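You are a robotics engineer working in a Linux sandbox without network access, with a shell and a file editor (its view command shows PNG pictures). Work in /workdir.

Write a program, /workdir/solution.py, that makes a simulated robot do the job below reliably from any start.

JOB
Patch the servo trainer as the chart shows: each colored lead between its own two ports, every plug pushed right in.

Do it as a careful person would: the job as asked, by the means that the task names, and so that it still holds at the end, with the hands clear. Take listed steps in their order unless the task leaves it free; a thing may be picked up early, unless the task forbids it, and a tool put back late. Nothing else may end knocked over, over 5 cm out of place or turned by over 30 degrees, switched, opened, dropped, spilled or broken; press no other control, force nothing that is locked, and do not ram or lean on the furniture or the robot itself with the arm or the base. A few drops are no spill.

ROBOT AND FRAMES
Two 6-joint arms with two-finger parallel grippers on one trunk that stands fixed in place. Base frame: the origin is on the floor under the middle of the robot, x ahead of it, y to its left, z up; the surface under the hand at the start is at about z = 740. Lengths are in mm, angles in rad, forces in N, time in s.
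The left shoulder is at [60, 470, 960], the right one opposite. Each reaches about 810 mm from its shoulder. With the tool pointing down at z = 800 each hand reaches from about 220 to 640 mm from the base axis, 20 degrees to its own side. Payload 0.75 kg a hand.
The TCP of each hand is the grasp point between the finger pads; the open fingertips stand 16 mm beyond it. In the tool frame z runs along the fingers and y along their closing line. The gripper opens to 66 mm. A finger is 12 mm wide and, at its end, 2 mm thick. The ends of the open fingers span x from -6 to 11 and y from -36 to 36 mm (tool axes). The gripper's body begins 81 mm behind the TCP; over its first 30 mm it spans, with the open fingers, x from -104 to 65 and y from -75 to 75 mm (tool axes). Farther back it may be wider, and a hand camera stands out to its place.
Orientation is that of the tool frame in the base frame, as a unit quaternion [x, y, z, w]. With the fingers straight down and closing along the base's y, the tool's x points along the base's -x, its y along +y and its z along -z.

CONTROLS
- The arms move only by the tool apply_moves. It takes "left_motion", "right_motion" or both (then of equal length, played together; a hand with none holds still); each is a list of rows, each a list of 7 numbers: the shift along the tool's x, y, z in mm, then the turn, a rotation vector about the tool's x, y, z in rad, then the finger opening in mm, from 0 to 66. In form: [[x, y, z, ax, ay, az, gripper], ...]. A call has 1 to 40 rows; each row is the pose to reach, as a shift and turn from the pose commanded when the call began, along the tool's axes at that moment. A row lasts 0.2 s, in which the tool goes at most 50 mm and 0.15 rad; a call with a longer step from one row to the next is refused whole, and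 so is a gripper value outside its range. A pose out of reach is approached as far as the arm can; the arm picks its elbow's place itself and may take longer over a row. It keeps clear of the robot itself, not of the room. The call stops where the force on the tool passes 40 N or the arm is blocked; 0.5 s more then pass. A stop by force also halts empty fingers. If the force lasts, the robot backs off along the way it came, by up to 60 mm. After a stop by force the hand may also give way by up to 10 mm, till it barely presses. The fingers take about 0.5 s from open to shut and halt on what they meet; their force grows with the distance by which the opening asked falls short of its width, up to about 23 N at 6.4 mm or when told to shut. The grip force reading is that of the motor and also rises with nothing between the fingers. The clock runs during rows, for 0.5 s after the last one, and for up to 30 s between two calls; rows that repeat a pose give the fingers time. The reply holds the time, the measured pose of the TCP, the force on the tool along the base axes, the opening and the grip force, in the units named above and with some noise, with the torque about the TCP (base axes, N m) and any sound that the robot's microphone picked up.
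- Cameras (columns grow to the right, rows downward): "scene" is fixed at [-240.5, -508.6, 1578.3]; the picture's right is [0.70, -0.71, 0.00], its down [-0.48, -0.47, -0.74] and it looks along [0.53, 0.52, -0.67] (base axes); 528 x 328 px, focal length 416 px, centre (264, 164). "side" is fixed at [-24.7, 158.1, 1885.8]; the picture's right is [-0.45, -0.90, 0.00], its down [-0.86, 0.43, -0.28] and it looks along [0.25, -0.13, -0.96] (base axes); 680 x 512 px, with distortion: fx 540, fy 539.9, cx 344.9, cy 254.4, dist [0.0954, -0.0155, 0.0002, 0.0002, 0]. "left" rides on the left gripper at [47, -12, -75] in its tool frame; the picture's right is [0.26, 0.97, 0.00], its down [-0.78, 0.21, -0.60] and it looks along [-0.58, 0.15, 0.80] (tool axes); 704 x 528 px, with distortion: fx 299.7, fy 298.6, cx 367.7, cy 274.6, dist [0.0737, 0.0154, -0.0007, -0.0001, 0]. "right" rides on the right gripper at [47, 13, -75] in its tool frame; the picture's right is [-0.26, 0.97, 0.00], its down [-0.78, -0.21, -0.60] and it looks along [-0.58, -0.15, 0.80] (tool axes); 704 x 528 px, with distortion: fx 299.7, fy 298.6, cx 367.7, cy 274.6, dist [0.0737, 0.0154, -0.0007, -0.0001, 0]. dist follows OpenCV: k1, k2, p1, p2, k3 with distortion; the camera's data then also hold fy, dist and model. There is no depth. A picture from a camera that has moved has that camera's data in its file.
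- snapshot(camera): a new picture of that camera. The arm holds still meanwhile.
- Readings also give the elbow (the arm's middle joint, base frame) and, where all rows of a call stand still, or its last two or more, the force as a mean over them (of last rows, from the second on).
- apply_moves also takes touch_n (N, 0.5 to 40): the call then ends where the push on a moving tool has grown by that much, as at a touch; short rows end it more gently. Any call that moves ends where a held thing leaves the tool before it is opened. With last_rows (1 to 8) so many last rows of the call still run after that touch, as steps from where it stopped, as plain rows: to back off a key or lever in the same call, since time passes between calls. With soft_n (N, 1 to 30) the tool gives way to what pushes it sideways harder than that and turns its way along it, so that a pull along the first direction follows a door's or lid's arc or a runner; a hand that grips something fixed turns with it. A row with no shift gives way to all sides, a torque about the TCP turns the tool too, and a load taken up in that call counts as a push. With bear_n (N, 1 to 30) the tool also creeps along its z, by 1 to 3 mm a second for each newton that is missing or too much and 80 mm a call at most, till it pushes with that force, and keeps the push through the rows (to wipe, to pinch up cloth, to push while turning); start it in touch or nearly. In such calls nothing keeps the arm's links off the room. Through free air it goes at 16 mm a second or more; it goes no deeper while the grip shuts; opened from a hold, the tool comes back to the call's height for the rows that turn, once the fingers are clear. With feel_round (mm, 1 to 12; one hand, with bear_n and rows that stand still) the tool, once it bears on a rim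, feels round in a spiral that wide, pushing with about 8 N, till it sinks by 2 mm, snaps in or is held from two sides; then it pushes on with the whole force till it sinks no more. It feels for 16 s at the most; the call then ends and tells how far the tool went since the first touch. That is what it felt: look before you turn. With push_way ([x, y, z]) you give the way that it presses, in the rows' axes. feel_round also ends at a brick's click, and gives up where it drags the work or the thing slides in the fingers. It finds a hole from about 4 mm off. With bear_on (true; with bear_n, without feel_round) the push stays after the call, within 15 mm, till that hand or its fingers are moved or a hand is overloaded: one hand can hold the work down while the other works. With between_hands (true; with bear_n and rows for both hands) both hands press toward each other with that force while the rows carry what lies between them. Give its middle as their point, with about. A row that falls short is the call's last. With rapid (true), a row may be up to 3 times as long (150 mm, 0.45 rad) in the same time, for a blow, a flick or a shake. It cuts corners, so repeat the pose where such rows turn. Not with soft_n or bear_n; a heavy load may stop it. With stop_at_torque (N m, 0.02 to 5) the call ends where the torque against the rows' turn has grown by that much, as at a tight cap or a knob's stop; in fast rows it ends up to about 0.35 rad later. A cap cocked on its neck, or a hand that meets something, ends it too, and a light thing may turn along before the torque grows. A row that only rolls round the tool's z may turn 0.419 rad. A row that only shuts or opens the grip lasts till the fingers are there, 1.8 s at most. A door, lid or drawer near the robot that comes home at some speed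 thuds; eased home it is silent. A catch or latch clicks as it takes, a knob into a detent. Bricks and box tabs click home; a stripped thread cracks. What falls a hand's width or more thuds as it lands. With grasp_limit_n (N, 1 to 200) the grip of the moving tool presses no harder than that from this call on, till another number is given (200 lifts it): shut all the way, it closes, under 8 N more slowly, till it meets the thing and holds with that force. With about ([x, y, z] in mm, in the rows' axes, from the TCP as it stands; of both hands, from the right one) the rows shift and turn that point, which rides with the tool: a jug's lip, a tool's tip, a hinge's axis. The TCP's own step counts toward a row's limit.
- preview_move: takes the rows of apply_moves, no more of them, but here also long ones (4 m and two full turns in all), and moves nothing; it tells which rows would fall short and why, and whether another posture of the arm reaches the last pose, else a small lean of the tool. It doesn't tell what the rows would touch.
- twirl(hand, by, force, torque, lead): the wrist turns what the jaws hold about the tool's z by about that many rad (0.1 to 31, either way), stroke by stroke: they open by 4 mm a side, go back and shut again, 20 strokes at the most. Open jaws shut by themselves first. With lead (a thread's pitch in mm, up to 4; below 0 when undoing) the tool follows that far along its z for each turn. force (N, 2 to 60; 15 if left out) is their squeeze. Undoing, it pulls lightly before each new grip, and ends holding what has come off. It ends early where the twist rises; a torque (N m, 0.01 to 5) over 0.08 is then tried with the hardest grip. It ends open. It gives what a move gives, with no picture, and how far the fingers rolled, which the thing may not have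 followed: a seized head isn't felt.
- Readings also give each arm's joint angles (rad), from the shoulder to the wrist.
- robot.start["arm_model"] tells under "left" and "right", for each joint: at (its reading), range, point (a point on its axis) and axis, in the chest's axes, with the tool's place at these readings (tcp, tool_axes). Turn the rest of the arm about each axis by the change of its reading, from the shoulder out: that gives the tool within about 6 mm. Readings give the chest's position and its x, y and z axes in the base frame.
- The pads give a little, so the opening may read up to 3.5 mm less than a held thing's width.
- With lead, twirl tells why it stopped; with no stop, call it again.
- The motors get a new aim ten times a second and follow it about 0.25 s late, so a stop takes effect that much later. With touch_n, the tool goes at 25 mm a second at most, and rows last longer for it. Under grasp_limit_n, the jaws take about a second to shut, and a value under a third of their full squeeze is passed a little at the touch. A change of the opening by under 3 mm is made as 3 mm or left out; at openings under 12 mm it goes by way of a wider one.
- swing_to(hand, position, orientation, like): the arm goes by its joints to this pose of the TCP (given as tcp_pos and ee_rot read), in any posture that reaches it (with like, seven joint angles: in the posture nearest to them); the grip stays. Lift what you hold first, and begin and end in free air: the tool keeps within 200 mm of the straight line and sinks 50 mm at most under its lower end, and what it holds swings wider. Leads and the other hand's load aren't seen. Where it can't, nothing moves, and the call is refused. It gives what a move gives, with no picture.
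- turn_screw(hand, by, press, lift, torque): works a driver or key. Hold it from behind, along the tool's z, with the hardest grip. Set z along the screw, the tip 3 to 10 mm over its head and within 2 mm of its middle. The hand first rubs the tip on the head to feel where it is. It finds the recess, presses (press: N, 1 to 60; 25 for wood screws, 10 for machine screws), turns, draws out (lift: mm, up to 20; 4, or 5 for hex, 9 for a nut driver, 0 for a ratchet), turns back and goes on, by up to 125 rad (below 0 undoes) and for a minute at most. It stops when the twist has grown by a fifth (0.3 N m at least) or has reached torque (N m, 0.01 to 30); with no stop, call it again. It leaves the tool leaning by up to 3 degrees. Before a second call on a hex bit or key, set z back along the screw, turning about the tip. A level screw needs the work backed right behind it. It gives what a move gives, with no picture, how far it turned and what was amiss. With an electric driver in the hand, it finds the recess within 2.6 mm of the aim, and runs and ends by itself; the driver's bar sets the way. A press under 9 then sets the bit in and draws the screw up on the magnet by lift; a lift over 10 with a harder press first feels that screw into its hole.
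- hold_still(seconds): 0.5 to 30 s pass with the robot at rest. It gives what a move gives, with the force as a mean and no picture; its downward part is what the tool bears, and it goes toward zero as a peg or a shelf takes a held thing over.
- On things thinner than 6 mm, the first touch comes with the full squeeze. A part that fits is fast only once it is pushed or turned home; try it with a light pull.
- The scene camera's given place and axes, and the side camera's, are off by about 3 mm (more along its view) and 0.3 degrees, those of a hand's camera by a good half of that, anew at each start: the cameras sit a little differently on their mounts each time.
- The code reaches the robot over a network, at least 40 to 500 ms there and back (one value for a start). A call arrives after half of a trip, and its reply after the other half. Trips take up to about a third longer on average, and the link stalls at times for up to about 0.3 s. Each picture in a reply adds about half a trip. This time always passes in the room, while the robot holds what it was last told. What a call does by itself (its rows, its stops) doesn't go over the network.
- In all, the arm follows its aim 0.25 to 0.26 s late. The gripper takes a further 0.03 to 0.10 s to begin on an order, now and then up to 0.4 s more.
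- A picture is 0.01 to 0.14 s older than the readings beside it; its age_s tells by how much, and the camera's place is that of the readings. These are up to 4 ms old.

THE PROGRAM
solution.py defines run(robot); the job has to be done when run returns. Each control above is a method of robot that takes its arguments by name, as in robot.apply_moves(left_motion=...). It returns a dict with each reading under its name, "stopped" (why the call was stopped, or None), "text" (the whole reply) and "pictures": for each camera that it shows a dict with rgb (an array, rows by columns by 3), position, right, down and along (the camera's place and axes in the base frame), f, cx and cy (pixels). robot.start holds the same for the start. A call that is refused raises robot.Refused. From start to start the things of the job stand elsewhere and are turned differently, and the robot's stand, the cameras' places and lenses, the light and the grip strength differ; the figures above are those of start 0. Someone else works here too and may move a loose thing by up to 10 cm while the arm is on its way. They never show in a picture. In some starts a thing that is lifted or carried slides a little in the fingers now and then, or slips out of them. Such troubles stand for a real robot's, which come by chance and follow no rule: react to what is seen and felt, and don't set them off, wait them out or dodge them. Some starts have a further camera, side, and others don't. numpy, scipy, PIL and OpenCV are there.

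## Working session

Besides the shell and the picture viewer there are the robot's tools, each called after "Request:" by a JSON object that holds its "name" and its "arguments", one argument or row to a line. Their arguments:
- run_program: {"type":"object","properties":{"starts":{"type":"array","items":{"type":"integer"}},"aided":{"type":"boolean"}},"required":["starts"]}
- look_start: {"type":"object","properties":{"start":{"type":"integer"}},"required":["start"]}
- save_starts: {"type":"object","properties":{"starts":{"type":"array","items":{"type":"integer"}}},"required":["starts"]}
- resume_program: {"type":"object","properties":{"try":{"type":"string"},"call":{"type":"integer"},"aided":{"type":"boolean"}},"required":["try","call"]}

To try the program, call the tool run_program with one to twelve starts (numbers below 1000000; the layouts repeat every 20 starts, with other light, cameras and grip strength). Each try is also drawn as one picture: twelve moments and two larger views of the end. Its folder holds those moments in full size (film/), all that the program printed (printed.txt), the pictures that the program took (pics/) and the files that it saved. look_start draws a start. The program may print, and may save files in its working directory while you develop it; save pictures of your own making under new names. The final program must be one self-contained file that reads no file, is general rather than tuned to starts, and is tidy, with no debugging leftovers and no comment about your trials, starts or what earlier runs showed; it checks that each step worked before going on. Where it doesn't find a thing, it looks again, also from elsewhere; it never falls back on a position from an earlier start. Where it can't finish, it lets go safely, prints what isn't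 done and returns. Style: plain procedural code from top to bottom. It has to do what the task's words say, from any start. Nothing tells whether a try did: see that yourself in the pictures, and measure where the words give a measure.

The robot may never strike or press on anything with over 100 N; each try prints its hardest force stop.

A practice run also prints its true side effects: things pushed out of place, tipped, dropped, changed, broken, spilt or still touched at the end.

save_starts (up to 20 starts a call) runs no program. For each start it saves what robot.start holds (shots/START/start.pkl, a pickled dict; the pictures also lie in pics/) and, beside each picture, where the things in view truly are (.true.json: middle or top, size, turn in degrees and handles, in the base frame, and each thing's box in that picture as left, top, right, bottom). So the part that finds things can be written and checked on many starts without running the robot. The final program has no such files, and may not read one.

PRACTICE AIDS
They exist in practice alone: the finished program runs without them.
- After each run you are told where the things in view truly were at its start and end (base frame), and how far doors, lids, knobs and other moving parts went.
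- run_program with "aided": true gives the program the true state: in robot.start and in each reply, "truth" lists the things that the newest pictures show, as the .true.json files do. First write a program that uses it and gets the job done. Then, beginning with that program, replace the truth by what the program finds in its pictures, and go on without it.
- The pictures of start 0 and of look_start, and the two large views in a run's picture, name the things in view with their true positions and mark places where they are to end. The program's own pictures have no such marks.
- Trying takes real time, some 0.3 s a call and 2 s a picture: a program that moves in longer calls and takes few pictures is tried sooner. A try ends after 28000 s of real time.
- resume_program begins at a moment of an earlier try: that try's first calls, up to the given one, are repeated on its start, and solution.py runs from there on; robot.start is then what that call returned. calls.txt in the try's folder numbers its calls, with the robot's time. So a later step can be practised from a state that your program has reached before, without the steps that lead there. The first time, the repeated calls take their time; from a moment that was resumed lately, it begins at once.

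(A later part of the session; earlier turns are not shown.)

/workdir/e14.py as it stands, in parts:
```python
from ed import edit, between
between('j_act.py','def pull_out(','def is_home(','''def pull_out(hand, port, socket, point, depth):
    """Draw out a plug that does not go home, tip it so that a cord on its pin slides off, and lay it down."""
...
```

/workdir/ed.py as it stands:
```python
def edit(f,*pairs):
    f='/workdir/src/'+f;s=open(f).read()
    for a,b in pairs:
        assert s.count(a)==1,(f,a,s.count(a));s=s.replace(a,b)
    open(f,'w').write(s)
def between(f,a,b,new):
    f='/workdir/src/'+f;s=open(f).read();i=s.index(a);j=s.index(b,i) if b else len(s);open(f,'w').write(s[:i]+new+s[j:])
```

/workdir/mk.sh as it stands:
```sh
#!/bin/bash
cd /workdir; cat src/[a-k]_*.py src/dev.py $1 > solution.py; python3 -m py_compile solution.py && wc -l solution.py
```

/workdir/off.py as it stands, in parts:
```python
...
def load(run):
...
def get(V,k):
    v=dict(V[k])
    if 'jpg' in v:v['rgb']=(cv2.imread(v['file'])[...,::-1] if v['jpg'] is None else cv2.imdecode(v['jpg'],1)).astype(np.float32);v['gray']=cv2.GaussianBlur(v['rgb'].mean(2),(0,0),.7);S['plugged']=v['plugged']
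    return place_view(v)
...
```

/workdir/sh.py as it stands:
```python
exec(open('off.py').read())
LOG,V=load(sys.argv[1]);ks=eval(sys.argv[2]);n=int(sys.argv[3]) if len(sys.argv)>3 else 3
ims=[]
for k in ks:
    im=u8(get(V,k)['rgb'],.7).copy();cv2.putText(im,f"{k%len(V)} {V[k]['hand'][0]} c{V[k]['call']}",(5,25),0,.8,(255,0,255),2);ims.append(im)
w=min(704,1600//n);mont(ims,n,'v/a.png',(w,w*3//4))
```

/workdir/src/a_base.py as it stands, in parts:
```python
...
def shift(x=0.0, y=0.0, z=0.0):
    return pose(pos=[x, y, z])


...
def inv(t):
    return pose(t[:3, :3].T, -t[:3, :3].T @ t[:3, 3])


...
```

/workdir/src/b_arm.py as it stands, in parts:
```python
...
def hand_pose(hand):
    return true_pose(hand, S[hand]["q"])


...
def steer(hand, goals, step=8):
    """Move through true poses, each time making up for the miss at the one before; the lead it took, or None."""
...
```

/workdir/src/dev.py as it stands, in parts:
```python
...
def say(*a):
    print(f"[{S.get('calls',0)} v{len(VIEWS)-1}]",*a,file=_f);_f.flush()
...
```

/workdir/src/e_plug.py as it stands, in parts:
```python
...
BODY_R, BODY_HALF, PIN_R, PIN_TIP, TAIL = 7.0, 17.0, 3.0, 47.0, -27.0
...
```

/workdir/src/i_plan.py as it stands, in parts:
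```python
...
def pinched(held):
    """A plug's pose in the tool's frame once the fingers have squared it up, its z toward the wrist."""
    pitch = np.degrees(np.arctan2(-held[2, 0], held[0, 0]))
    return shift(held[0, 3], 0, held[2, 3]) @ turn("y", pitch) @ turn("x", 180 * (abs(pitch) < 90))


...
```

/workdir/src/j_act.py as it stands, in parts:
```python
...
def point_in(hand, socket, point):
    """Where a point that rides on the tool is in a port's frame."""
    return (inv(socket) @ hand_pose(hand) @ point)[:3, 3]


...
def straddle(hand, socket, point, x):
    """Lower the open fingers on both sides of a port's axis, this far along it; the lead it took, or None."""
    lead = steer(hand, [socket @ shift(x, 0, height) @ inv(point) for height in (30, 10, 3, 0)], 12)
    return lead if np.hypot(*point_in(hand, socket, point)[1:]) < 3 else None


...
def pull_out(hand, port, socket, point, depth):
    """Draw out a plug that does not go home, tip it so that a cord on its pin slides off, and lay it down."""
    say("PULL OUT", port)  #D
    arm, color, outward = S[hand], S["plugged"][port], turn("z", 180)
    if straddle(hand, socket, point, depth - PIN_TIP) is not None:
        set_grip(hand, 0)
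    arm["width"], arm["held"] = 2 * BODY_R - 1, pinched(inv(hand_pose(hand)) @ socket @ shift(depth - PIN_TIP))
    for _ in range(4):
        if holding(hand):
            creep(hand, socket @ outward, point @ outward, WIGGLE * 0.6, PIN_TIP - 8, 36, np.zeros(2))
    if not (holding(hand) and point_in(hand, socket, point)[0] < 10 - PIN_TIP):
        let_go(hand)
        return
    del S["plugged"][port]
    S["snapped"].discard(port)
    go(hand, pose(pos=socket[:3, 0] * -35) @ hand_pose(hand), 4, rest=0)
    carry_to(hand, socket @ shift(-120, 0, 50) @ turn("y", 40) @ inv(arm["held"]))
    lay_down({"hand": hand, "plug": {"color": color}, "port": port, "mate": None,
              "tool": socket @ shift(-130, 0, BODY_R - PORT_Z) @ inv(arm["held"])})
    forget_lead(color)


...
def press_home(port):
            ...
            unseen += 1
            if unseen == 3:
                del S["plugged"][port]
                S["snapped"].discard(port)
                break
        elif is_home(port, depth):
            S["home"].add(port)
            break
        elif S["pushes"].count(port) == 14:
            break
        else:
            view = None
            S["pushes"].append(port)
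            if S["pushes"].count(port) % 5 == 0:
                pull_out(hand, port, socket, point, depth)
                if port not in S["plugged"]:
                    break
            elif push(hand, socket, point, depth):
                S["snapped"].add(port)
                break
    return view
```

View /workdir/v/a.png

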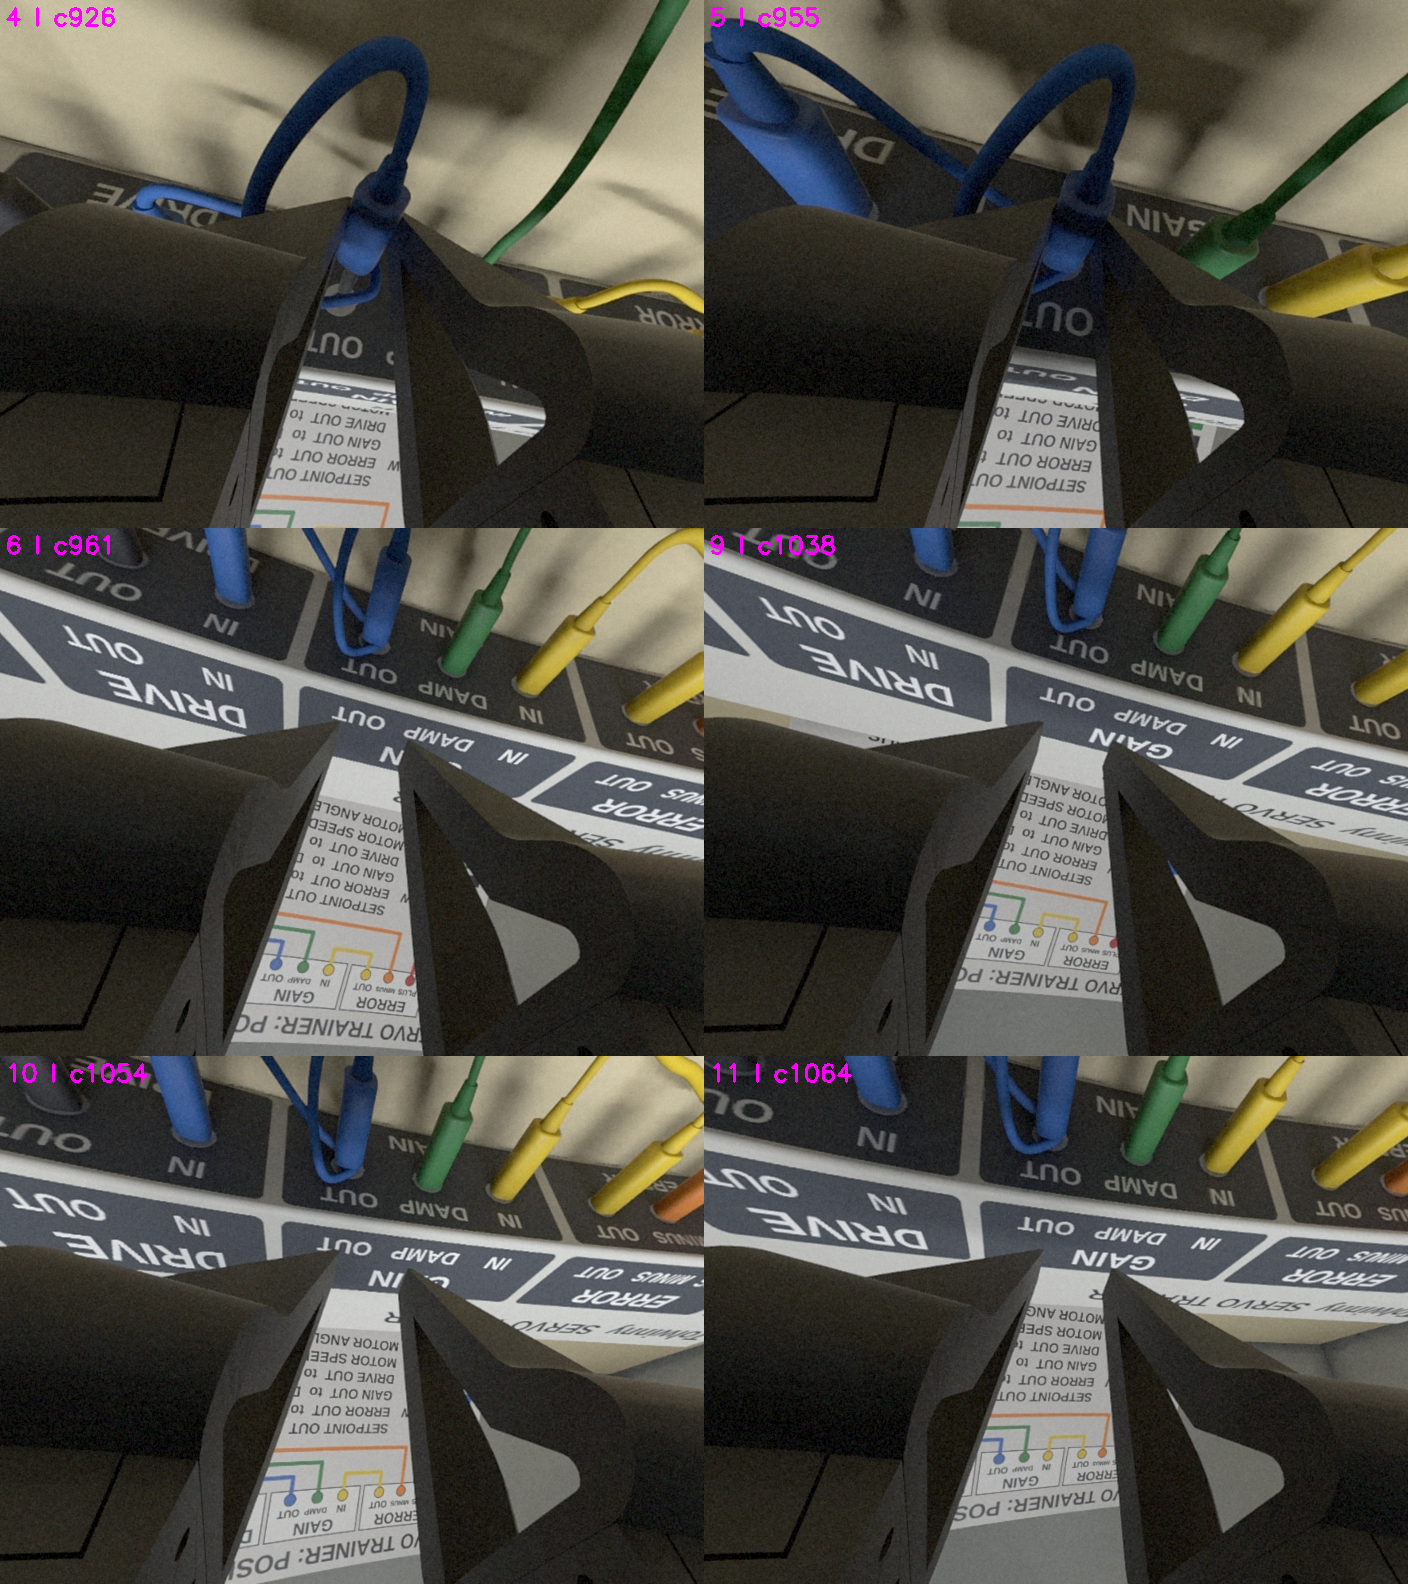

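```bash
cd /workdir && cat > t80.py <<'E'
exec(open('off.py').read())
LOG,V=load('022_start67')
for i,(n,k,r) in enumerate(LOG):
    c=882+i
    if 1054<=c<=1064 or 884<=c<=890: print(c,n,r.get('left_tcp_pos'),r.get('left_opening'),r.get('left_ft_force'),r.get('left_grip_force'),r.get('stopped'))
E
python3 t80.py; python3 sh.py 022_start67 '0,1,2,3' 2; cat src/i_plan.py
```

```text
884 snapshot None None None None None
885 apply_moves [437.1, 79.6, 828.3] 21.8 [1.3, -1.4, 3.6] 0.1 None
886 apply_moves [436.6, 79.8, 806.9] 21.8 [1.5, -1.9, 4.0] 0.0 None
887 apply_moves [437.7, 78.0, 801.9] 21.8 [-5.9, 8.1, 2.9] 0.2 None
888 apply_moves [437.1, 79.2, 799.4] 21.8 [7.5, -9.1, -3.5] 0.1 None
889 apply_moves [437.1, 79.3, 799.6] 12.8 [5.3, -7.5, -0.3] 32.5 None
890 apply_moves [437.0, 79.3, 799.4] 12.8 [9.9, -11.1, 1.4] 32.7 None
1054 snapshot None None None None None
1055 apply_moves [434.4, 77.8, 824.5] 22.1 [1.4, -2.0, 3.6] 0.1 None
1056 apply_moves [434.0, 78.1, 806.5] 22.1 [-0.2, 0.6, 2.7] 0.0 None
1057 apply_moves [435.0, 76.4, 801.8] 22.1 [-6.4, 10.2, 3.7] 0.1 None
1058 apply_moves [436.2, 74.6, 800.0] 22.1 [0.2, 1.3, 3.5] 0.1 None
1059 apply_moves [435.8, 74.5, 799.8] 22.1 [0.4, -1.3, -0.3] 0.0 None
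1060 apply_moves [435.8, 74.6, 799.8] 22.1 [0.4, -1.2, 0.1] 0.1 None
1061 apply_moves [435.1, 75.1, 829.9] 22.1 [-0.5, 0.4, -5.0] 0.1 None
1062 apply_moves [434.2, 76.0, 849.2] 22.1 [0.1, 1.4, -5.3] 0.0 None
1063 apply_moves [432.9, 78.7, 891.2] 22.1 [7.5, -10.9, -2.4] 0.1 None
1064 snapshot None None None None None


# ---------------------------------------------------------------- what lies where

def free_ports(color):
    return [port for port in S["wiring"][color] if port not in S["plugged"]]


def lying(color):
    return [plug for plug in S["lying"] if plug["color"] == color]


def anchors(color):
    """Where this lead's cord comes out of its plugs that are in a port."""
    return [np.array([-60, PORT_Y[port]]) for port in S["wiring"][color] if port in S["plugged"]]


def cord_length(color):
    return np.ptp(PORT_Y[list(S["wiring"][color])]) + 180


def note_table(view):
    """Bring the map of the cords and the list of loose plugs up to date with a picture."""
    if view is None:
        return
    flats, shown = flat_masks(view, 4.0)
    for color in COLORS:
        S["cords"][color][shown] = flats[color][shown]
    found = plugs_on_table(view, [color for color in COLORS if free_ports(color)], S["lying"])
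    for plug in S["lying"]:
        outline = carry(local(plug["pose"]), block_points((-20, -9, 0), (20, 9, 0), 8))
        again = [new for new in found if new["color"] == plug["color"] and apart(new["pose"], plug["pose"]) < 25]
        for new in again:
            vote = new["sure"] + 0.8 * plug["sure"] * (new["pose"][:3, 0] @ plug["pose"][:3, 0])
            new.update(pose=new["pose"] @ turn("z", 180 * (vote < 0)), sure=min(abs(vote), 1.0))
        if not again and on_map(shown.astype(np.float32), outline).min() < 0.5:
            found.append({**plug, "view": None})
    found = [{"view": view, **plug} for plug in found
             if sum(apart(plug["pose"], place) < 20 for place in S["phantoms"][plug["color"]]) < 2]
    found.sort(key=lambda plug: -(plug["share"] + min(plug["sure"], 0.5) + 0.3 * (plug["view"] is view)))
    S["lying"] = [plug for color in COLORS
                  for plug in [plug for plug in found if plug["color"] == color][:len(free_ports(color))]]


def forget(plug):
    S["lying"] = [other for other in S["lying"] if other is not plug]


def litter(color, points):
    """The share of these points of the trainer's frame on which other leads lie."""
    return np.max([on_map(S["cords"][other], points) for other in COLORS if other != color], axis=0).mean(-1)


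def missing():
    return {color for color in COLORS if len(lying(color)) < len(free_ports(color))}


def search_table(near, everywhere=False):
    """Look over the table, the nearest places first, till every loose plug is known."""
    rounds = (([(x, y) for x in (-230, -70) for y in (-400, -150, 150, 400)], 400, (-7, 8, 22)),
              ([(x, y) for x in (-30, -150, -260) for y in (-480, -280, -60, 60, 280, 480)], 300, (22, 8, -7)))
    for spots, distance, tilts in rounds:
        while spots and (everywhere or missing() - S["sought"]):
            near = min(spots, key=lambda spot: np.hypot(spot[0] - near[0], spot[1] - near[1]))
            spots.remove(near)
            note_table(look_at((*near, 0), distance, tilts))
        everywhere = False
    S["sought"] = missing()
    say("search done; missing", missing())  #D


# ---------------------------------------------------------------- planning

OPEN, HOVER, GATE_DEPTH, GATE_RISE, DETOUR = 22.0, 45.0, -60.0, 25.0, 10.0


def all_grasps():
    """Ways to take a lying plug, as the tool's pose in its frame, with the lowest fingertip just over the table."""
    grasps = []
    for (station, a), (tilt, b), roll, flip in itertools.product(
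            ((-3, 0), (4, 1), (-9, 1.5), (32, 7)), ((25, 0), (15, 2), (35, 4), (5, 5)), (0, 10, -10, 20, -20, 28, -28), (0, 180)):
        t, r = np.radians(tilt), np.radians(abs(roll))
        bite = (BODY_R - 0.5 - 5 * np.sin(t) * np.cos(r) - 10.5 * np.sin(r)) / (np.cos(t) * np.cos(r))
        if bite > 0.9:
            grasps.append({"tool": tool_at([station, 0, 0], flip, tilt, roll) @ shift(-2, 0, bite - 16), "station": station,
                           "name": (station, tilt, roll, flip), "cost": a + b + 1.5 * (abs(roll) / 10) ** 1.7,
                           "opening": OPEN, "direct": not flip and station < BODY_HALF and abs(roll) <= 10})
    return grasps


GRASPS = all_grasps()
CORD_GRASPS = [{"tool": tool_at([0, 0, 5 * np.sin(np.radians(tilt)) - 0.7], flip, tilt, roll) @ shift(-2, 0, -16),
                "station": 0, "name": (0, tilt, roll, flip), "cost": abs(tilt - 5) / 10 + (roll / 10) ** 2,
                "opening": 13.0, "direct": False}
               for tilt, roll, flip in itertools.product((5, -10, 20), (0, 10, -10, 20, -20), (0, 180))]


def pinched(held):
    """A plug's pose in the tool's frame once the fingers have squared it up, its z toward the wrist."""
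    pitch = np.degrees(np.arctan2(-held[2, 0], held[0, 0]))
    return shift(held[0, 3], 0, held[2, 3]) @ turn("y", pitch) @ turn("x", 180 * (abs(pitch) < 90))


def port_pose(port, trainer=None):
    return (S["trainer"] if trainer is None else trainer) @ shift(0, PORT_Y[port], PORT_Z)


def tool_for(socket, held, roll, depth, aside=0.0, above=0.0):
    """The tool's pose that puts the held plug's tip this deep into a port."""
    return socket @ shift(depth - PIN_TIP, aside, above) @ turn("x", roll) @ inv(held)


def way_in(hand, held, port):
    """The cost and the roll of the best way for this hand to bring the held plug into a port, or None."""
    options = []
    for roll in (0, 10, -10, 20, -20):
        gate = posture(hand, tool_for(port_pose(port), held, roll, GATE_DEPTH, 0, GATE_RISE))
        deep = posture(hand, tool_for(port_pose(port), held, roll, 20))
        if gate is not None and deep is not None:
            options.append((max(strain(gate), strain(deep)) + abs(roll) / 10, roll, deep))
    for cost, roll, deep in sorted(options, key=lambda option: option[0]):
        if clearance(hand, deep, OPEN) > 2:
            return cost, roll
    return None


def best_grasp(color, plug, port, limit=np.inf, grasps=GRASPS, hands=HANDS):
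    """The cheapest grasp of a lying plug; it is direct if the same grip can take the plug into the port."""
    plug, best, ways = levelled(plug), None, {}
    crowding = {station: 25 * litter(color, carry(local(plug), block_points((station - 8, -14, 0), (station + 8, 14, 0), 2)))
                for station in {grasp["station"] for grasp in grasps}}
    ranked = [(grasp["cost"] + crowding[grasp["station"]] + 3 * S["tried"].count((color, grasp["name"])), grasp) for grasp in grasps]
    for base, grasp in sorted(ranked, key=lambda item: item[0]):
        for hand in hands if base + DETOUR * (not grasp["direct"]) < limit else ():
            tool = plug @ grasp["tool"]
            low = posture(hand, tool)
            high = None if low is None else posture(hand, shift(0, 0, HOVER) @ tool)
            if high is None:
                continue
            key = (hand,) + grasp["name"][:2]
            if grasp["direct"] and key not in ways:
                ways[key] = way_in(hand, pinched(inv(grasp["tool"])), port)
            way = grasp["direct"] and ways[key]
            cost = base + max(strain(low), strain(high)) + (min(way[0], DETOUR) if way else DETOUR)
            if cost < limit:
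                gap = min(clearance(hand, q, grasp["opening"]) for q in (low, high))
                cost += max(4 - gap, 0)
                if gap > 1 and cost < limit:
                    best, limit = {"cost": cost, "hand": hand, "grasp": grasp, "tool": tool, "direct": bool(way)}, cost
    return best


def spot_cost(color, spots):
    """How ill-suited these places of the trainer's frame are for a loose plug to lie."""
    spots = np.asarray(spots, float)
    around = spots[..., None, :2] + block_points((-24, -24, 0), (24, 24, 0), 4)[::2, :2]
    under_ports = np.clip(spots[..., 0] + 130, 0, None) * (np.abs(spots[..., 1]) < BOX_SIZE[1] + 40)
    by_stand = np.clip(STAND_X + 90 - S["trainer"][0, 3] - spots[..., 0], 0, None)
    return 20 * litter(color, around) + under_ports / 6 + by_stand / 15 + np.clip(by_stand - 45, 0, None) / 4


def dragged(end, start, goal, length):
    """Where the end of a cord of this length gets to when its other end goes straight from start to goal."""
    for point in np.linspace(start, goal, 20):
        end = point + (end - point) * np.minimum(1, length / (np.linalg.norm(end - point, axis=-1, keepdims=True) + 1e-6))
    return end


def best_lane(plug, mate, port):
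    """How far from the face to carry a plug so that its loose mate is dragged to a good place: cost, lane, place."""
    start, options = local(plug["pose"])[:2, 3], []
    for lane in np.arange(GATE_DEPTH - PIN_TIP, STAND_X + 115 - S["trainer"][0, 3], -50):
        end, length = local(mate["pose"])[:2, 3], cord_length(plug["color"]) + 35
        for a, b in itertools.pairwise([start, (lane, PORT_Y[port]), (-30, PORT_Y[port])]):
            end = dragged(end, a, b, length)
        moved = np.linalg.norm(end - local(mate["pose"])[:2, 3]) > 15
        options.append((float(spot_cost(plug["color"], end)) * moved - lane / 60 - 2, lane, end))
    return min(options, key=lambda option: option[0])


def harm(plug, port):
    """What filling this port now does to loose plugs: it may shut them in, or pin down a cord that must move."""
    total = 0.0
    for other in S["lying"]:
        x, y = local(other["pose"])[:2, 3] - [0, PORT_Y[port]]
        if other is not plug and abs(y) < 55:
            total += 50 if x > -90 else 4 if x > -150 else 0
        if other["color"] != plug["color"] and all(y * (PORT_Y[own] - PORT_Y[port]) < 0 for own in S["wiring"][other["color"]]):
            beneath = block_points((-140, PORT_Y[port] - 10, 0), (-10, PORT_Y[port] + 10, 0), 2)
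            total += 8 * (on_map(S["cords"][other["color"]], beneath).mean() > 0.015)
    return total


def next_job():
    """The loose plug to take next with its port; aside is set if it only has to be moved out of the way."""
    jobs = []
    for plug in S["lying"]:
        color, (x, y) = plug["color"], local(plug["pose"])[:2, 3]
        mate = next((other for other in lying(color) if other is not plug), None)
        for port in free_ports(color):
            job = {"plug": plug, "port": port, "lane": GATE_DEPTH - PIN_TIP, "mate": mate, "aside": False}
            cost = abs(y - PORT_Y[port]) / 150 - x / 60 + 4 * S["setbacks"].count(color) - 12 * (len(free_ports(color)) == 1)
            cost -= 6 * ramp(plug["pose"][0, 3], STAND_X + 80, STAND_X + 40)
            if mate:
                drag_cost, job["lane"], job["end"] = best_lane(plug, mate, port)
                twin = sum(S["wiring"][color]) - port
                cost += drag_cost + 12 * ((job["end"][1] - PORT_Y[port]) * (PORT_Y[twin] - PORT_Y[port]) < 0)
            jobs.append((cost + harm(plug, port), job))
            if x > -90 and abs(y) < BOX_SIZE[1] + 25:
                jobs.append((cost + 40, {**job, "aside": True}))
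    best, least = None, np.inf
    for cost, job in sorted(jobs, key=lambda item: item[0]):
        plan = best_grasp(job["plug"]["color"], job["plug"]["pose"], job["port"], least - cost) if cost < least else None
        if plan:
            best, least = {**job, **plan}, cost + plan["cost"]
    return best


def best_spot(hand, held, job):
    """The tool's pose for laying the held plug where it can be taken straight to its port, or at least nearer to that."""
    color, port, start = job["plug"]["color"], job["port"], local(hand_pose(hand) @ held)
    grid = np.array(list(itertools.product((-110, -135, -160, -190), range(-440, 441, 40), range(-150, 181, 30))), float)
    costs = (spot_cost(color, grid) + np.hypot(*(grid[:, :2] - start[:2, 3]).T) / 100
             + np.abs(grid[:, 1] - PORT_Y[port]) / 150 + np.abs(wrap(grid[:, 2] - heading(start))) / 45)
    tails = grid[:, :2] + TAIL * np.c_[np.cos(np.radians(grid[:, 2])), np.sin(np.radians(grid[:, 2]))]
    for anchor in anchors(color):
        costs[np.linalg.norm(tails - anchor, axis=1) > cord_length(color) - 45] = np.inf
    if job["mate"]:
        mate = local(job["mate"]["pose"])[:2, 3]
        x, y = (grid[:, :2] - mate).T
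        costs += np.maximum(np.abs(wrap(grid[:, 2] - np.degrees(np.arctan2(y, x)))) - 30, 0) / 10
        costs += np.maximum(np.linalg.norm(start[:2, 3] - mate) - np.hypot(x, y), 0) / 20
    fingers = np.r_[on_finger(FINGER_POINTS, 1, 17), on_finger(FINGER_POINTS, -1, 17)]
    best, least = None, np.inf
    for k in np.argsort(costs):
        spot = S["trainer"] @ shift(grid[k, 0], grid[k, 1], BODY_R + 1) @ turn("z", grid[k, 2])
        for roll in (0, 15, -15) if costs[k] < least else ():
            tool = spot @ turn("x", roll) @ inv(held)
            tool = shift(0, 0, max(1 - carry(local(tool), fingers)[:, 2].min(), 0)) @ tool
            low, high = posture(hand, tool), posture(hand, shift(0, 0, HOVER) @ tool)
            if low is not None and high is not None and clearance(hand, low, OPEN) > 3:
                cost = costs[k] + strain(low) + abs(roll) / 15
                onward = best_grasp(color, spot, port, min(least - cost, DETOUR))
                cost += onward["cost"] if onward else DETOUR + 5
                if cost < least:
                    best, least = tool, cost
                break
    return best


def cord_points(color):
    """Places on the table where this lead's bare cord lies, some millimetres apart, with its heading there."""
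    layer = cv2.GaussianBlur(S["cords"][color], (0, 0), 0.8)
    x, y = MAP_X + S["trainer"][0, 3], MAP_Y + S["trainer"][1, 3]
    found = (layer > 0.5) & (x > STAND_X + 10) & (np.abs(y) < HAND_Y) & ((MAP_X < 0) | (np.abs(MAP_Y) > BOX_SIZE[1] + 30))
    points = np.c_[MAP_X[found], MAP_Y[found]]
    angles = np.radians(np.arange(0, 180, 10))
    ways = np.c_[np.cos(angles), np.sin(angles)]
    filled = on_map(layer, points[:, None, None] + ways[:, None] * np.arange(-12, 13, 3)[:, None]).mean(-1)
    best = filled.argmax(1)
    across = on_map(layer, points[:, None] + (ways[best, ::-1] * [-1, 1])[:, None] * np.array([0, -1.5, 1.5, -7, 7])[:, None])
    ridge = (filled.max(1) > 0.5) & (across.argmax(1) == 0) & (across[:, 3:].max(1) < 0.3)
    points = np.c_[points, np.degrees(angles[best])][ridge]
    return points[np.unique(points[:, :2] // 8, axis=0, return_index=True)[1]]


def along_cord(start, points):
    """How far each of a cord's points is from start along the cord, across short gaps in it."""
    nodes = np.r_[[start], points[:, :2]]
    gaps = np.linalg.norm(nodes[:, None] - nodes, axis=2) + 0.01
    return dijkstra(gaps * (gaps < np.r_[120, np.full(len(points), 45)][:, None]), indices=0)[1:]


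def plan_tug(color, plug):
    """Where to take a cord and pull it to, so that a plug out of reach or (None) out of sight comes into the open."""
    points = cord_points(color)
    if len(points) < 5:
        return None
    if plug:
        end, hidden = local(plug["pose"])[:2, 3], 0
    else:
        known = anchors(color) + [local(mate["pose"])[:2, 3] for mate in lying(color)] + [points[len(points) // 2, :2]]
        reach = along_cord(known[0], points)
        end, hidden = points[np.where(reach < cord_length(color) + 60, reach, 0).argmax(), :2], 30
    angles, options = np.radians(np.arange(0, 360, 20)), []
    moves = np.concatenate([length * np.c_[np.cos(angles), np.sin(angles)] for length in (70, 110, 150, 200)])
    for k, slack in enumerate(along_cord(end, points)):
        here, goals = points[k, :2], points[k, :2] + moves
        if 45 < slack + hidden < cord_length(color):
            ends = dragged(end, np.broadcast_to(here, goals.shape), goals, slack)
            good = (moves @ (here - end) >= 0) & (np.linalg.norm(ends - end, axis=1) > 35)
            for anchor in anchors(color):
                limit = max(np.linalg.norm(here - anchor), cord_length(color) - 20 - slack - hidden)
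                good &= np.linalg.norm(goals - anchor, axis=1) <= limit
            costs = spot_cost(color, ends) + spot_cost(color, goals) / 3 + np.linalg.norm(moves, axis=1) / 100 + slack / 80
            costs += 4 * sum(np.linalg.norm(here - place) < 40 for place in S["tugs"][color])
            options += [(costs[m], k, m, ends[m]) for m in np.flatnonzero(good)]
    best, least, grasps = None, np.inf, {}
    for cost, k, m, place in sorted(options, key=lambda option: option[0]):
        if cost + DETOUR < least and k not in grasps:
            cord = S["trainer"] @ shift(*points[k, :2]) @ turn("z", points[k, 2])
            grasps[k] = best_grasp(color, cord, None, least - cost, CORD_GRASPS)
        if grasps.get(k) and cost + grasps[k]["cost"] < least:
            hand, tool, move = grasps[k]["hand"], grasps[k]["tool"], S["trainer"][:2, :2] @ moves[m]
            path = [posture(hand, shift(*(u * move), 10) @ tool) for u in (1, 0.75, 0.5, 0.25)]
            if all(q is not None and clearance(hand, q, OPEN) > 2 for q in path):
                least = cost + grasps[k]["cost"]
                best = {**grasps[k], "color": color, "point": points[k, :2], "move": move, "end": place, "lost": not plug}
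    return best


def next_tug(desperate):
    """A tug for a plug that cannot be grasped, or that is missing though its mate is plugged in or nothing else is left."""
    for color in COLORS:
        stuck = [plug for plug in lying(color) if not best_grasp(color, plug["pose"], free_ports(color)[0])]
        if color in missing() and (desperate or anchors(color)):
            stuck.append(None)
        for plug in stuck if len(S["tugs"][color]) < 6 else ():
            plan = plan_tug(color, plug)
            if plan:
                return plan
    return None
```

View /workdir/v/a.png

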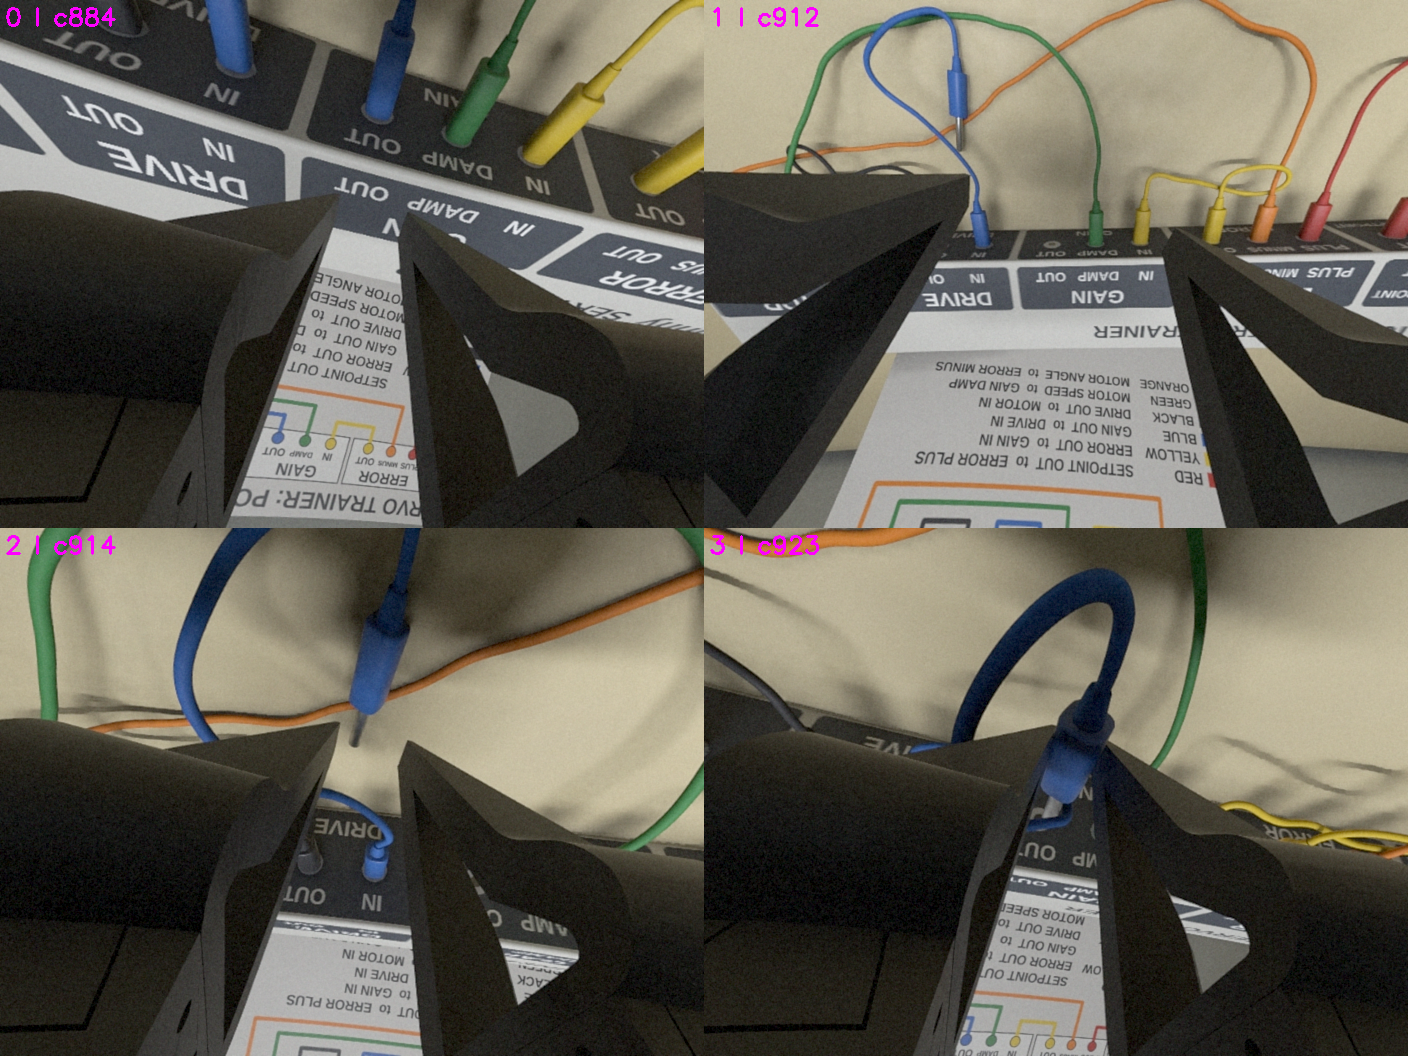

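```bash
cd /workdir && cat > e15.py <<'E'
from ed import edit, between
edit('j_act.py',
('''    lead = steer(hand, [socket @ shift(x, 0, height) @ inv(point) for height in (30, 10, 3, 0)], 12)
    return lead if np.hypot(*point_in(hand, socket, point)[1:]) < 3 else None
''','''    for heights in ((30, 10, 3, 0), (15, 5, 0), (20, 10, 3, 0)):
        lead = steer(hand, [socket @ shift(x, 0, height) @ inv(point) for height in heights], 12)
        say("straddle", point_in(hand, socket, point)) if np.hypot(*point_in(hand, socket, point)[1:]) >= 3 else 0  #D
        if lead is not None and np.hypot(*point_in(hand, socket, point)[1:]) < 3:
            return lead
    return None
'''),
('''    arm["width"], arm["held"] = 2 * BODY_R - 1, pinched(inv(hand_pose(hand)) @ socket @ shift(depth - PIN_TIP))
''','''    arm["width"] = np.clip(arm["opening"], 2 * BODY_R - 1, 2 * BODY_R)
    arm["held"] = pinched(inv(hand_pose(hand)) @ socket @ shift(depth - PIN_TIP))
'''),
('S["pushes"].count(port) == 14','S["pushes"].count(port) == 15'),
('S["pushes"].count(port) % 5 == 0','S["pushes"].count(port) % 4 == 0'))
E
cat > t81.py <<'E'
import pickle,glob,collections
for f in sorted(glob.glob('runs/020_*/log.pkl')):
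    s=pickle.load(open(f,'rb'))[2]; print(f,dict(collections.Counter(s['pushes'])) if isinstance(s.get('pushes'),list) else s.get('pushes'), s['setbacks'])
E
python3 t81.py; python3 e15.py; ./mk.sh; cat src/c_trainer.py src/g_start.py src/h_chart.py
```

```text
runs/020_start60/log.pkl {9: 1} ['yellow', 'yellow', 'yellow', 'black']
runs/020_start61/log.pkl {6: 1, 7: 1, 4: 1, 3: 1} []
runs/020_start62/log.pkl {11: 1, 10: 1, 8: 1} []
runs/020_start65/log.pkl {5: 1, 1: 1, 3: 1} []
runs/020_start66/log.pkl {6: 1, 3: 1} []
runs/020_start67/log.pkl {9: 1, 4: 1} []
runs/020_start69/log.pkl {9: 3, 8: 1} ['yellow']
runs/020_start72/log.pkl {5: 1, 10: 1, 9: 1, 8: 1, 3: 1, 4: 1} []
runs/020_start73/log.pkl {} []
runs/020_start74/log.pkl {5: 1, 9: 1, 3: 1, 4: 2} []
runs/020_start75/log.pkl {10: 1, 0: 1, 7: 1, 6: 1, 9: 2, 8: 1, 3: 1, 4: 1} []
runs/020_start76/log.pkl {5: 1, 9: 1} ['green', 'blue', 'green', 'green', 'black', 'black']
1988 solution.py

# ---------------------------------------------------------------- the trainer

def local(t):
    return inv(S["trainer"]) @ t


def trainer_edges():
    """Points on the printed edges, with the way from dark to light and the face's normal."""
    front, top = [-1, 0, 0], [0, 0, 1]
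    rows = []
    for y in PORT_Y:
        for angle in np.arange(16) * np.pi / 8:
            out = np.array([0, np.cos(angle), np.sin(angle)])
            rows.append([np.array([0, y, PORT_Z]) + RING_R * out, -out, front])
    for first, last in MODULES:
        high, low = PORT_Y[first] + PANEL_HALF, PORT_Y[last] - PANEL_HALF
        for y in np.linspace(low + 6, high - 6, int((high - low) / 8)):
            rows.append([[0, y, PANEL_Z[1]], [0, 0, 1], front])
            rows.append([[0, y, PANEL_Z[0]], [0, 0, -1], front])
            rows.append([[LABEL_X[0], y, BOX_SIZE[2]], [-1, 0, 0], top])
            rows.append([[LABEL_X[1], y, BOX_SIZE[2]], [1, 0, 0], top])
        for y, way in ((high, 1), (low, -1)):
            if abs(y) < PORT_Y[0]:
                for u in np.linspace(0.1, 0.9, 14):
                    rows.append([[0, y, PANEL_Z[0] + u * np.ptp(PANEL_Z)], [0, way, 0], front])
                    rows.append([[LABEL_X[0] + u * np.ptp(LABEL_X), y, BOX_SIZE[2]], [0, way, 0], top])
    return np.array(rows, float).transpose(1, 0, 2)


EDGES, EDGE_WAYS, EDGE_FACES = trainer_edges()


def edges_in_view(view, seen):
    """Pixels, normals and visibility of the edges, for the trainer's pose in the camera's frame."""
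    points = carry(seen, EDGES)
    rot = seen[:3, :3].T
    uv = pixels(view, points)
    along = pixels(view, points + 0.1 * np.cross(EDGE_FACES, EDGE_WAYS) @ rot) - uv
    across = pixels(view, points + 0.1 * EDGE_WAYS @ rot) - uv
    normals = np.c_[-along[:, 1], along[:, 0]]
    normals *= (np.sign((normals * across).sum(1)) / (np.linalg.norm(normals, axis=1) + 1e-9))[:, None]
    facing = ((EDGE_FACES @ rot) * points).sum(1) < -0.3 * np.linalg.norm(points, axis=1)
    clear = sample(view["clear"], uv, 0.0) > 0.99 if "clear" in view else np.isfinite(sample(view["gray"], uv))
    return uv, normals, facing & clear & (points[:, 2] > 20)


def track_trainer(view, seen, spans, prior=(30.0, 0.2)):
    """Fit the trainer's pose in the camera's frame to the picture's edges."""
    weights = 1.0 / np.repeat(prior, 3)
    first = seen
    for span in spans:
        uv, normals, visible = edges_in_view(view, seen)
        offset, peak, level, ok = edge_search(view["gray"], uv, normals, span)
        ok &= visible & (peak > 0.08 * level) & (peak > 2.5)
        if ok.sum() < 12:
            return {"seen": seen, "hits": 0, "share": 0.0}
        target, normals, points = (uv + offset[:, None] * normals)[ok], normals[ok], EDGES[ok]
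        for _ in range(4):
            at = carry(seen, points)
            here = pixels(view, at)
            miss = ((here - target) * normals).sum(1)
            slope = np.stack([((pixels(view, at + 0.01 * e) - here) * normals).sum(1) * 100 for e in np.eye(3)], 1)
            jac = np.c_[slope, np.cross(at, slope)]
            trust = 1 / (1 + (miss * 6 / span) ** 2) / 0.3
            info = jac.T @ (jac * trust[:, None])
            step = np.linalg.solve(info + np.diag(weights ** 2),
                                   -jac.T @ (miss * trust) - weights ** 2 * untwist(seen @ inv(first)))
            seen = twist(step) @ seen
    hits = int((np.abs(miss) < 0.7).sum())
    return {"seen": seen, "hits": hits, "share": hits / visible.sum(), "info": info}


def trainer_guesses(view, count=4):
    """Likely trainer poses: its dark labels on the white top, matched in a view from above."""
    scale = 3.0
    xs, ys = np.meshgrid(np.arange(-21, 87, scale), np.arange(-348, 349, scale), indexing="ij")
    template = ((xs > 0) & (np.abs(ys) < BOX_SIZE[1])).astype(np.float32)
    template[(xs <= 0) | (np.abs(ys) >= BOX_SIZE[1])] = 0.5
    for first, last in MODULES:
        template[(xs > LABEL_X[0]) & (xs < LABEL_X[1]) & (ys < PORT_Y[first] + PANEL_HALF)
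                 & (ys > PORT_Y[last] - PANEL_HALF)] = 0.0
    template = cv2.GaussianBlur(template, (0, 0), 0.8)
    template -= cv2.GaussianBlur(template, (0, 0), 3.0)
    gx, gy = np.meshgrid(np.arange(300, 850, scale), np.arange(-650, 750, scale), indexing="ij")
    grid = np.stack([gx, gy, np.full_like(gx, TABLE_Z + BOX_SIZE[2])], -1)
    found = []
    for yaw in np.arange(-20, 20.1, 1.0):
        frame = shift(550, 0, 0) @ turn("z", yaw) @ shift(-550, 0, 0)
        flat = np.log(sample(view["gray"], project(view, carry(frame, grid)), 60.0) + 20)
        flat = np.clip(flat - cv2.GaussianBlur(flat, (0, 0), 3.0), -0.3, 0.3)
        match = cv2.matchTemplate(flat, template, cv2.TM_CCORR)
        for _ in range(2):
            i, j = np.unravel_index(match.argmax(), match.shape)
            found.append((match[i, j], frame @ shift(gx[i, j] - xs[0, 0], gy[i, j] - ys[0, 0], TABLE_Z)))
            match[max(i - 5, 0):i + 6, max(j - 10, 0):j + 11] = -np.inf
    guesses = []
    for _, guess in sorted(found, key=lambda item: -item[0]):
        if all(np.linalg.norm(guess[:3, 3] - known[:3, 3]) > 25 for known in guesses):
            guesses.append(guess)
    return guesses[:count]


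def sight_trainer(view, trainer, doubt):
    """Fit the trainer in a hand's picture; the hand may be turned by up to doubt from where it seems."""
    expected = inv(view["pose"]) @ trainer
    if doubt < 0.02:
        return track_trainer(view, expected, (4, 3, 2, 2), (3.0, 0.02))
    _, normals, visible = edges_in_view(view, expected)
    soft = np.log(cv2.GaussianBlur(view["gray"], (0, 0), 2.5) + 15)
    slopes = np.dstack(np.gradient(soft)[::-1])
    steps = np.arange(-doubt, doubt + 1e-6, 0.016)
    turns = np.stack(np.meshgrid(steps, steps, steps[::2]), -1).reshape(-1, 3)
    fits = []
    for pivot in carry(inv(S[view["hand"]]["mount"]), [(0, 0, 0), (0, 0, -S[view["hand"]]["hand"])]):
        points = carry(expected, EDGES[visible][::2]) - pivot
        moved = points @ Rotation.from_rotvec(turns).as_matrix().transpose(0, 2, 1) + pivot
        rise = (sample(slopes, pixels(view, moved), 0.0) * normals[visible][::2]).sum(-1)
        score = np.clip(rise, -0.04, 0.04).sum(1)
        for _ in range(8):
            best = turns[score.argmax()]
            score[np.abs(turns - best).max(1) < 0.02] = -np.inf
            seen = pose(pos=pivot) @ twist(np.r_[0, 0, 0, best]) @ pose(pos=-pivot) @ expected
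            fits.append(track_trainer(view, seen, (8, 6, 6, 4, 3, 2, 2), (12.0, 0.05)))
    return max(fits, key=lambda fit: fit["hits"])


def add_sight(view, fit):
    if fit["hits"] < 60 or fit["share"] < 0.55:
        return False
    spread = 3 * np.linalg.inv(fit["info"] + np.eye(6) * 1e-4) + np.diag(np.repeat([0.25, 0.001], 3) ** 2)
    S["sights"].append({"hand": view["hand"], "q": view["q"], "seen": fit["seen"],
                        "weight": np.linalg.cholesky(np.linalg.inv(spread)).T})
    return True


def calibrate():
    """Fit the trainer's place and each arm's joint and tool errors to all sights of the trainer."""
    arm_spread = [0.012, 0.008, 0.008, 0.04, 0.04, 0.04, 3, 3, 3, 0.01, 0.01, 0.04]
    spread = np.r_[1e3, 1e3, 1.0, 1.0, arm_spread, arm_spread]

    def placed(x):
        return pose(about_z(x[3]), [x[0], x[1], TABLE_Z + x[2]])

    def misses(x):
        out = []
        for sight in S["sights"]:
            hand = sight["hand"]
            camera = true_pose(hand, sight["q"], x[4:16] if hand == "left" else x[16:]) @ S[hand]["mount"]
            miss = sight["weight"] @ untwist(inv(camera) @ placed(x) @ inv(sight["seen"]))
            out.append(miss / (1 + miss @ miss / 40) ** 0.35)
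        return np.r_[np.ravel(out), x / spread]

    trainer = S["trainer"]
    x = np.r_[trainer[:3, 3] - [0, 0, TABLE_Z], np.radians(heading(trainer)), S["left"]["errors"], S["right"]["errors"]]
    x = least_squares(misses, x, x_scale=np.minimum(spread, 5), max_nfev=12).x
    S["trainer"], S["left"]["errors"], S["right"]["errors"] = placed(x), x[4:16], x[16:]


# ---------------------------------------------------------------- getting bearings

BEARING_POSES = ((-170, 100, 240, -15, 35), (-140, 100, 190, -30, 40), (-120, 150, 130, 15, 35), (-190, 250, 110, -45, 20),
                 (-140, 330, 140, -80, 25), (-190, 100, 100, 0, 5), (-130, 80, 125, 60, 30), (-45, 60, 155, 0, 25),
                 (-45, 250, 155, 0, 25))


def likely_trainer(views, failed):
    """The guess at the trainer's pose that fits all these pictures best, away from those that failed."""
    def hits(guess):
        return sum(track_trainer(view, inv(view["pose"]) @ guess, (5, 3, 2, 2), (8.0, 0.008))["hits"] for view in views)

    guesses = [guess for view in views for guess in trainer_guesses(view)]
    return max(guesses, key=lambda guess: (sum(apart(guess, other) < 40 for other in failed) < 2, hits(guess)))


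def learn_hand(hand):
    """Look at the trainer from several postures to learn where this hand truly is."""
    views, found = [], 0
    for x, y, z, yaw, tilt in BEARING_POSES:
        place = [S["trainer"][0, 3] + x, SIDE[hand] * y, TABLE_Z + z]
        q = posture(hand, tool_at(place, SIDE[hand] * yaw, tilt))
        if q is None or clearance(hand, q, 66, 40) < 10 or not travel(hand, q, 66):
            continue
        views.append(look(hand))
        fit = sight_trainer(views[-1], S["trainer"], 0.05 if found else 0.15)
        say(hand, "sight", fit["hits"], round(fit["share"], 2))  #D
        if add_sight(views[-1], fit):
            found += 1
            calibrate()
    if found >= 3:
        find_fingers(views)
        calibrate()
        say(hand, S["trainer"][:3, 3], S[hand]["errors"] * np.repeat([57.3, 57.3, 1, 57.3], 3))  #D
    return found >= 3


def get_bearings(start):
    """Find the trainer in the fixed cameras' pictures and calibrate both hands on it."""
    for hand in HANDS:
        set_up_arm(hand, start)
    take_readings(start)
    cameras, failed = [name for name in start["pictures"] if name not in HANDS], []
    for _ in range(4):
        for hand in HANDS:
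            S[hand]["errors"] = np.zeros(12)
            swing(hand, parking(hand))
        pictures = [start["pictures"][name] for name in cameras]
        pictures += [S["robot"].snapshot(camera=name)["pictures"][name] for name in cameras]
        guess = likely_trainer([make_view(picture) for picture in pictures], failed)
        say("trainer guess", guess[:3, 3])  #D
        S["trainer"], S["sights"] = guess, []
        if all(learn_hand(hand) for hand in HANDS):
            return True
        failed.append(guess)
        for hand in HANDS:
            park(hand)
    return False


# ---------------------------------------------------------------- the chart

CHART_X, CHART_Z = 245.0, 190.0


def wiring_in(view):
    """Each color's two ports, from the chart's row of dots, which is spaced like the ports; None if unreadable."""
    y, z = np.meshgrid(np.arange(450, -450, -1.0), np.arange(CHART_Z + 170, CHART_Z - 130, -1.0))
    uv = project(view, carry(S["trainer"], np.stack([np.full_like(y, CHART_X), y, z], -1)))
    rgb = cv2.GaussianBlur(sample(view["rgb"], uv, 0.0), (0, 0), 1.2) + 5
    ink = rgb / cv2.morphologyEx(rgb, cv2.MORPH_CLOSE, np.ones((25, 25), np.uint8))
    ink[sample(view["clear"], uv, 0.0) < 0.99] = 1.0
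    red, blue = ink[..., 0] - ink[..., 1], ink[..., 2] - ink[..., 1]
    hue = np.degrees(np.arctan2(blue, red))
    nearest = np.argmin([np.abs(wrap(hue - middle)) for middle, _, _ in HUES.values()], axis=0)
    marks = [cv2.morphologyEx(((nearest == k) & (np.hypot(red, blue) > 0.17)).astype(np.uint8), cv2.MORPH_OPEN,
                              np.ones((3, 3), np.uint8)) for k in range(len(HUES))]
    rows, columns = y.shape
    lines = []
    for slope in np.arange(-0.16, 0.161, 0.005):
        across = np.clip((np.arange(rows)[:, None] + slope * (np.arange(columns) - columns / 2)).round().astype(int), 0, rows - 1)
        sheared = np.array([mark[across, np.arange(columns)] for mark in marks])
        runs = (sheared[..., 1:] > sheared[..., :-1]).sum(-1)
        for row in np.flatnonzero((runs == 2).all(0) & (sheared.sum(-1) < 45).all(0)):
            lines.append((int(sheared[:, row].sum()), sheared[:, row], ink[across[row], np.arange(columns)].mean(1)))
    for _, profiles, shade in sorted(lines, key=lambda item: -item[0])[:20]:
        dots = sorted((np.mean(run), color) for profile, color in zip(profiles, HUES)
                      for run in ndimage.value_indices(ndimage.label(profile)[0], ignore_value=0).values())
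        if len(dots) != 10:
            continue
        at, fits = np.array([column for column, _ in dots]), []
        for black in itertools.combinations(range(12), 2):
            others = np.delete(np.arange(12), black)
            a, b, c = np.linalg.lstsq(np.c_[PORT_Y[others], np.ones(10), -at * PORT_Y[others]], at, rcond=None)[0]
            expected = (a * PORT_Y + b) / (c * PORT_Y + 1)
            if np.interp(expected[list(black)], np.arange(columns), shade).max() < 0.6:
                fits.append((np.abs(expected[others] - at).max(), black, others))
        if fits and min(fit[0] for fit in fits) < 3.5:
            _, black, others = min(fits, key=lambda fit: fit[0])
            return {"black": black, **{color: tuple(int(port) for port, dot in zip(others, dots) if dot[1] == color)
                                       for color in HUES}}
    return None


def read_chart():
    """Look at the chart, from other places too if need be, till two readings agree."""
    readings = []
    for y, distance, z in ((-40, 400, 0), (40, 400, 0), (0, 450, -30), (-120, 450, 0), (120, 450, 0), (0, 350, 30)):
        view = look_at((CHART_X, y, CHART_Z + z), distance, tilts=(60, 50, 70))
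        wiring = view and wiring_in(view)
        if wiring and wiring in readings:
            return wiring
        readings += [wiring] if wiring else []
    return readings[0] if len(readings) == 1 else None
```

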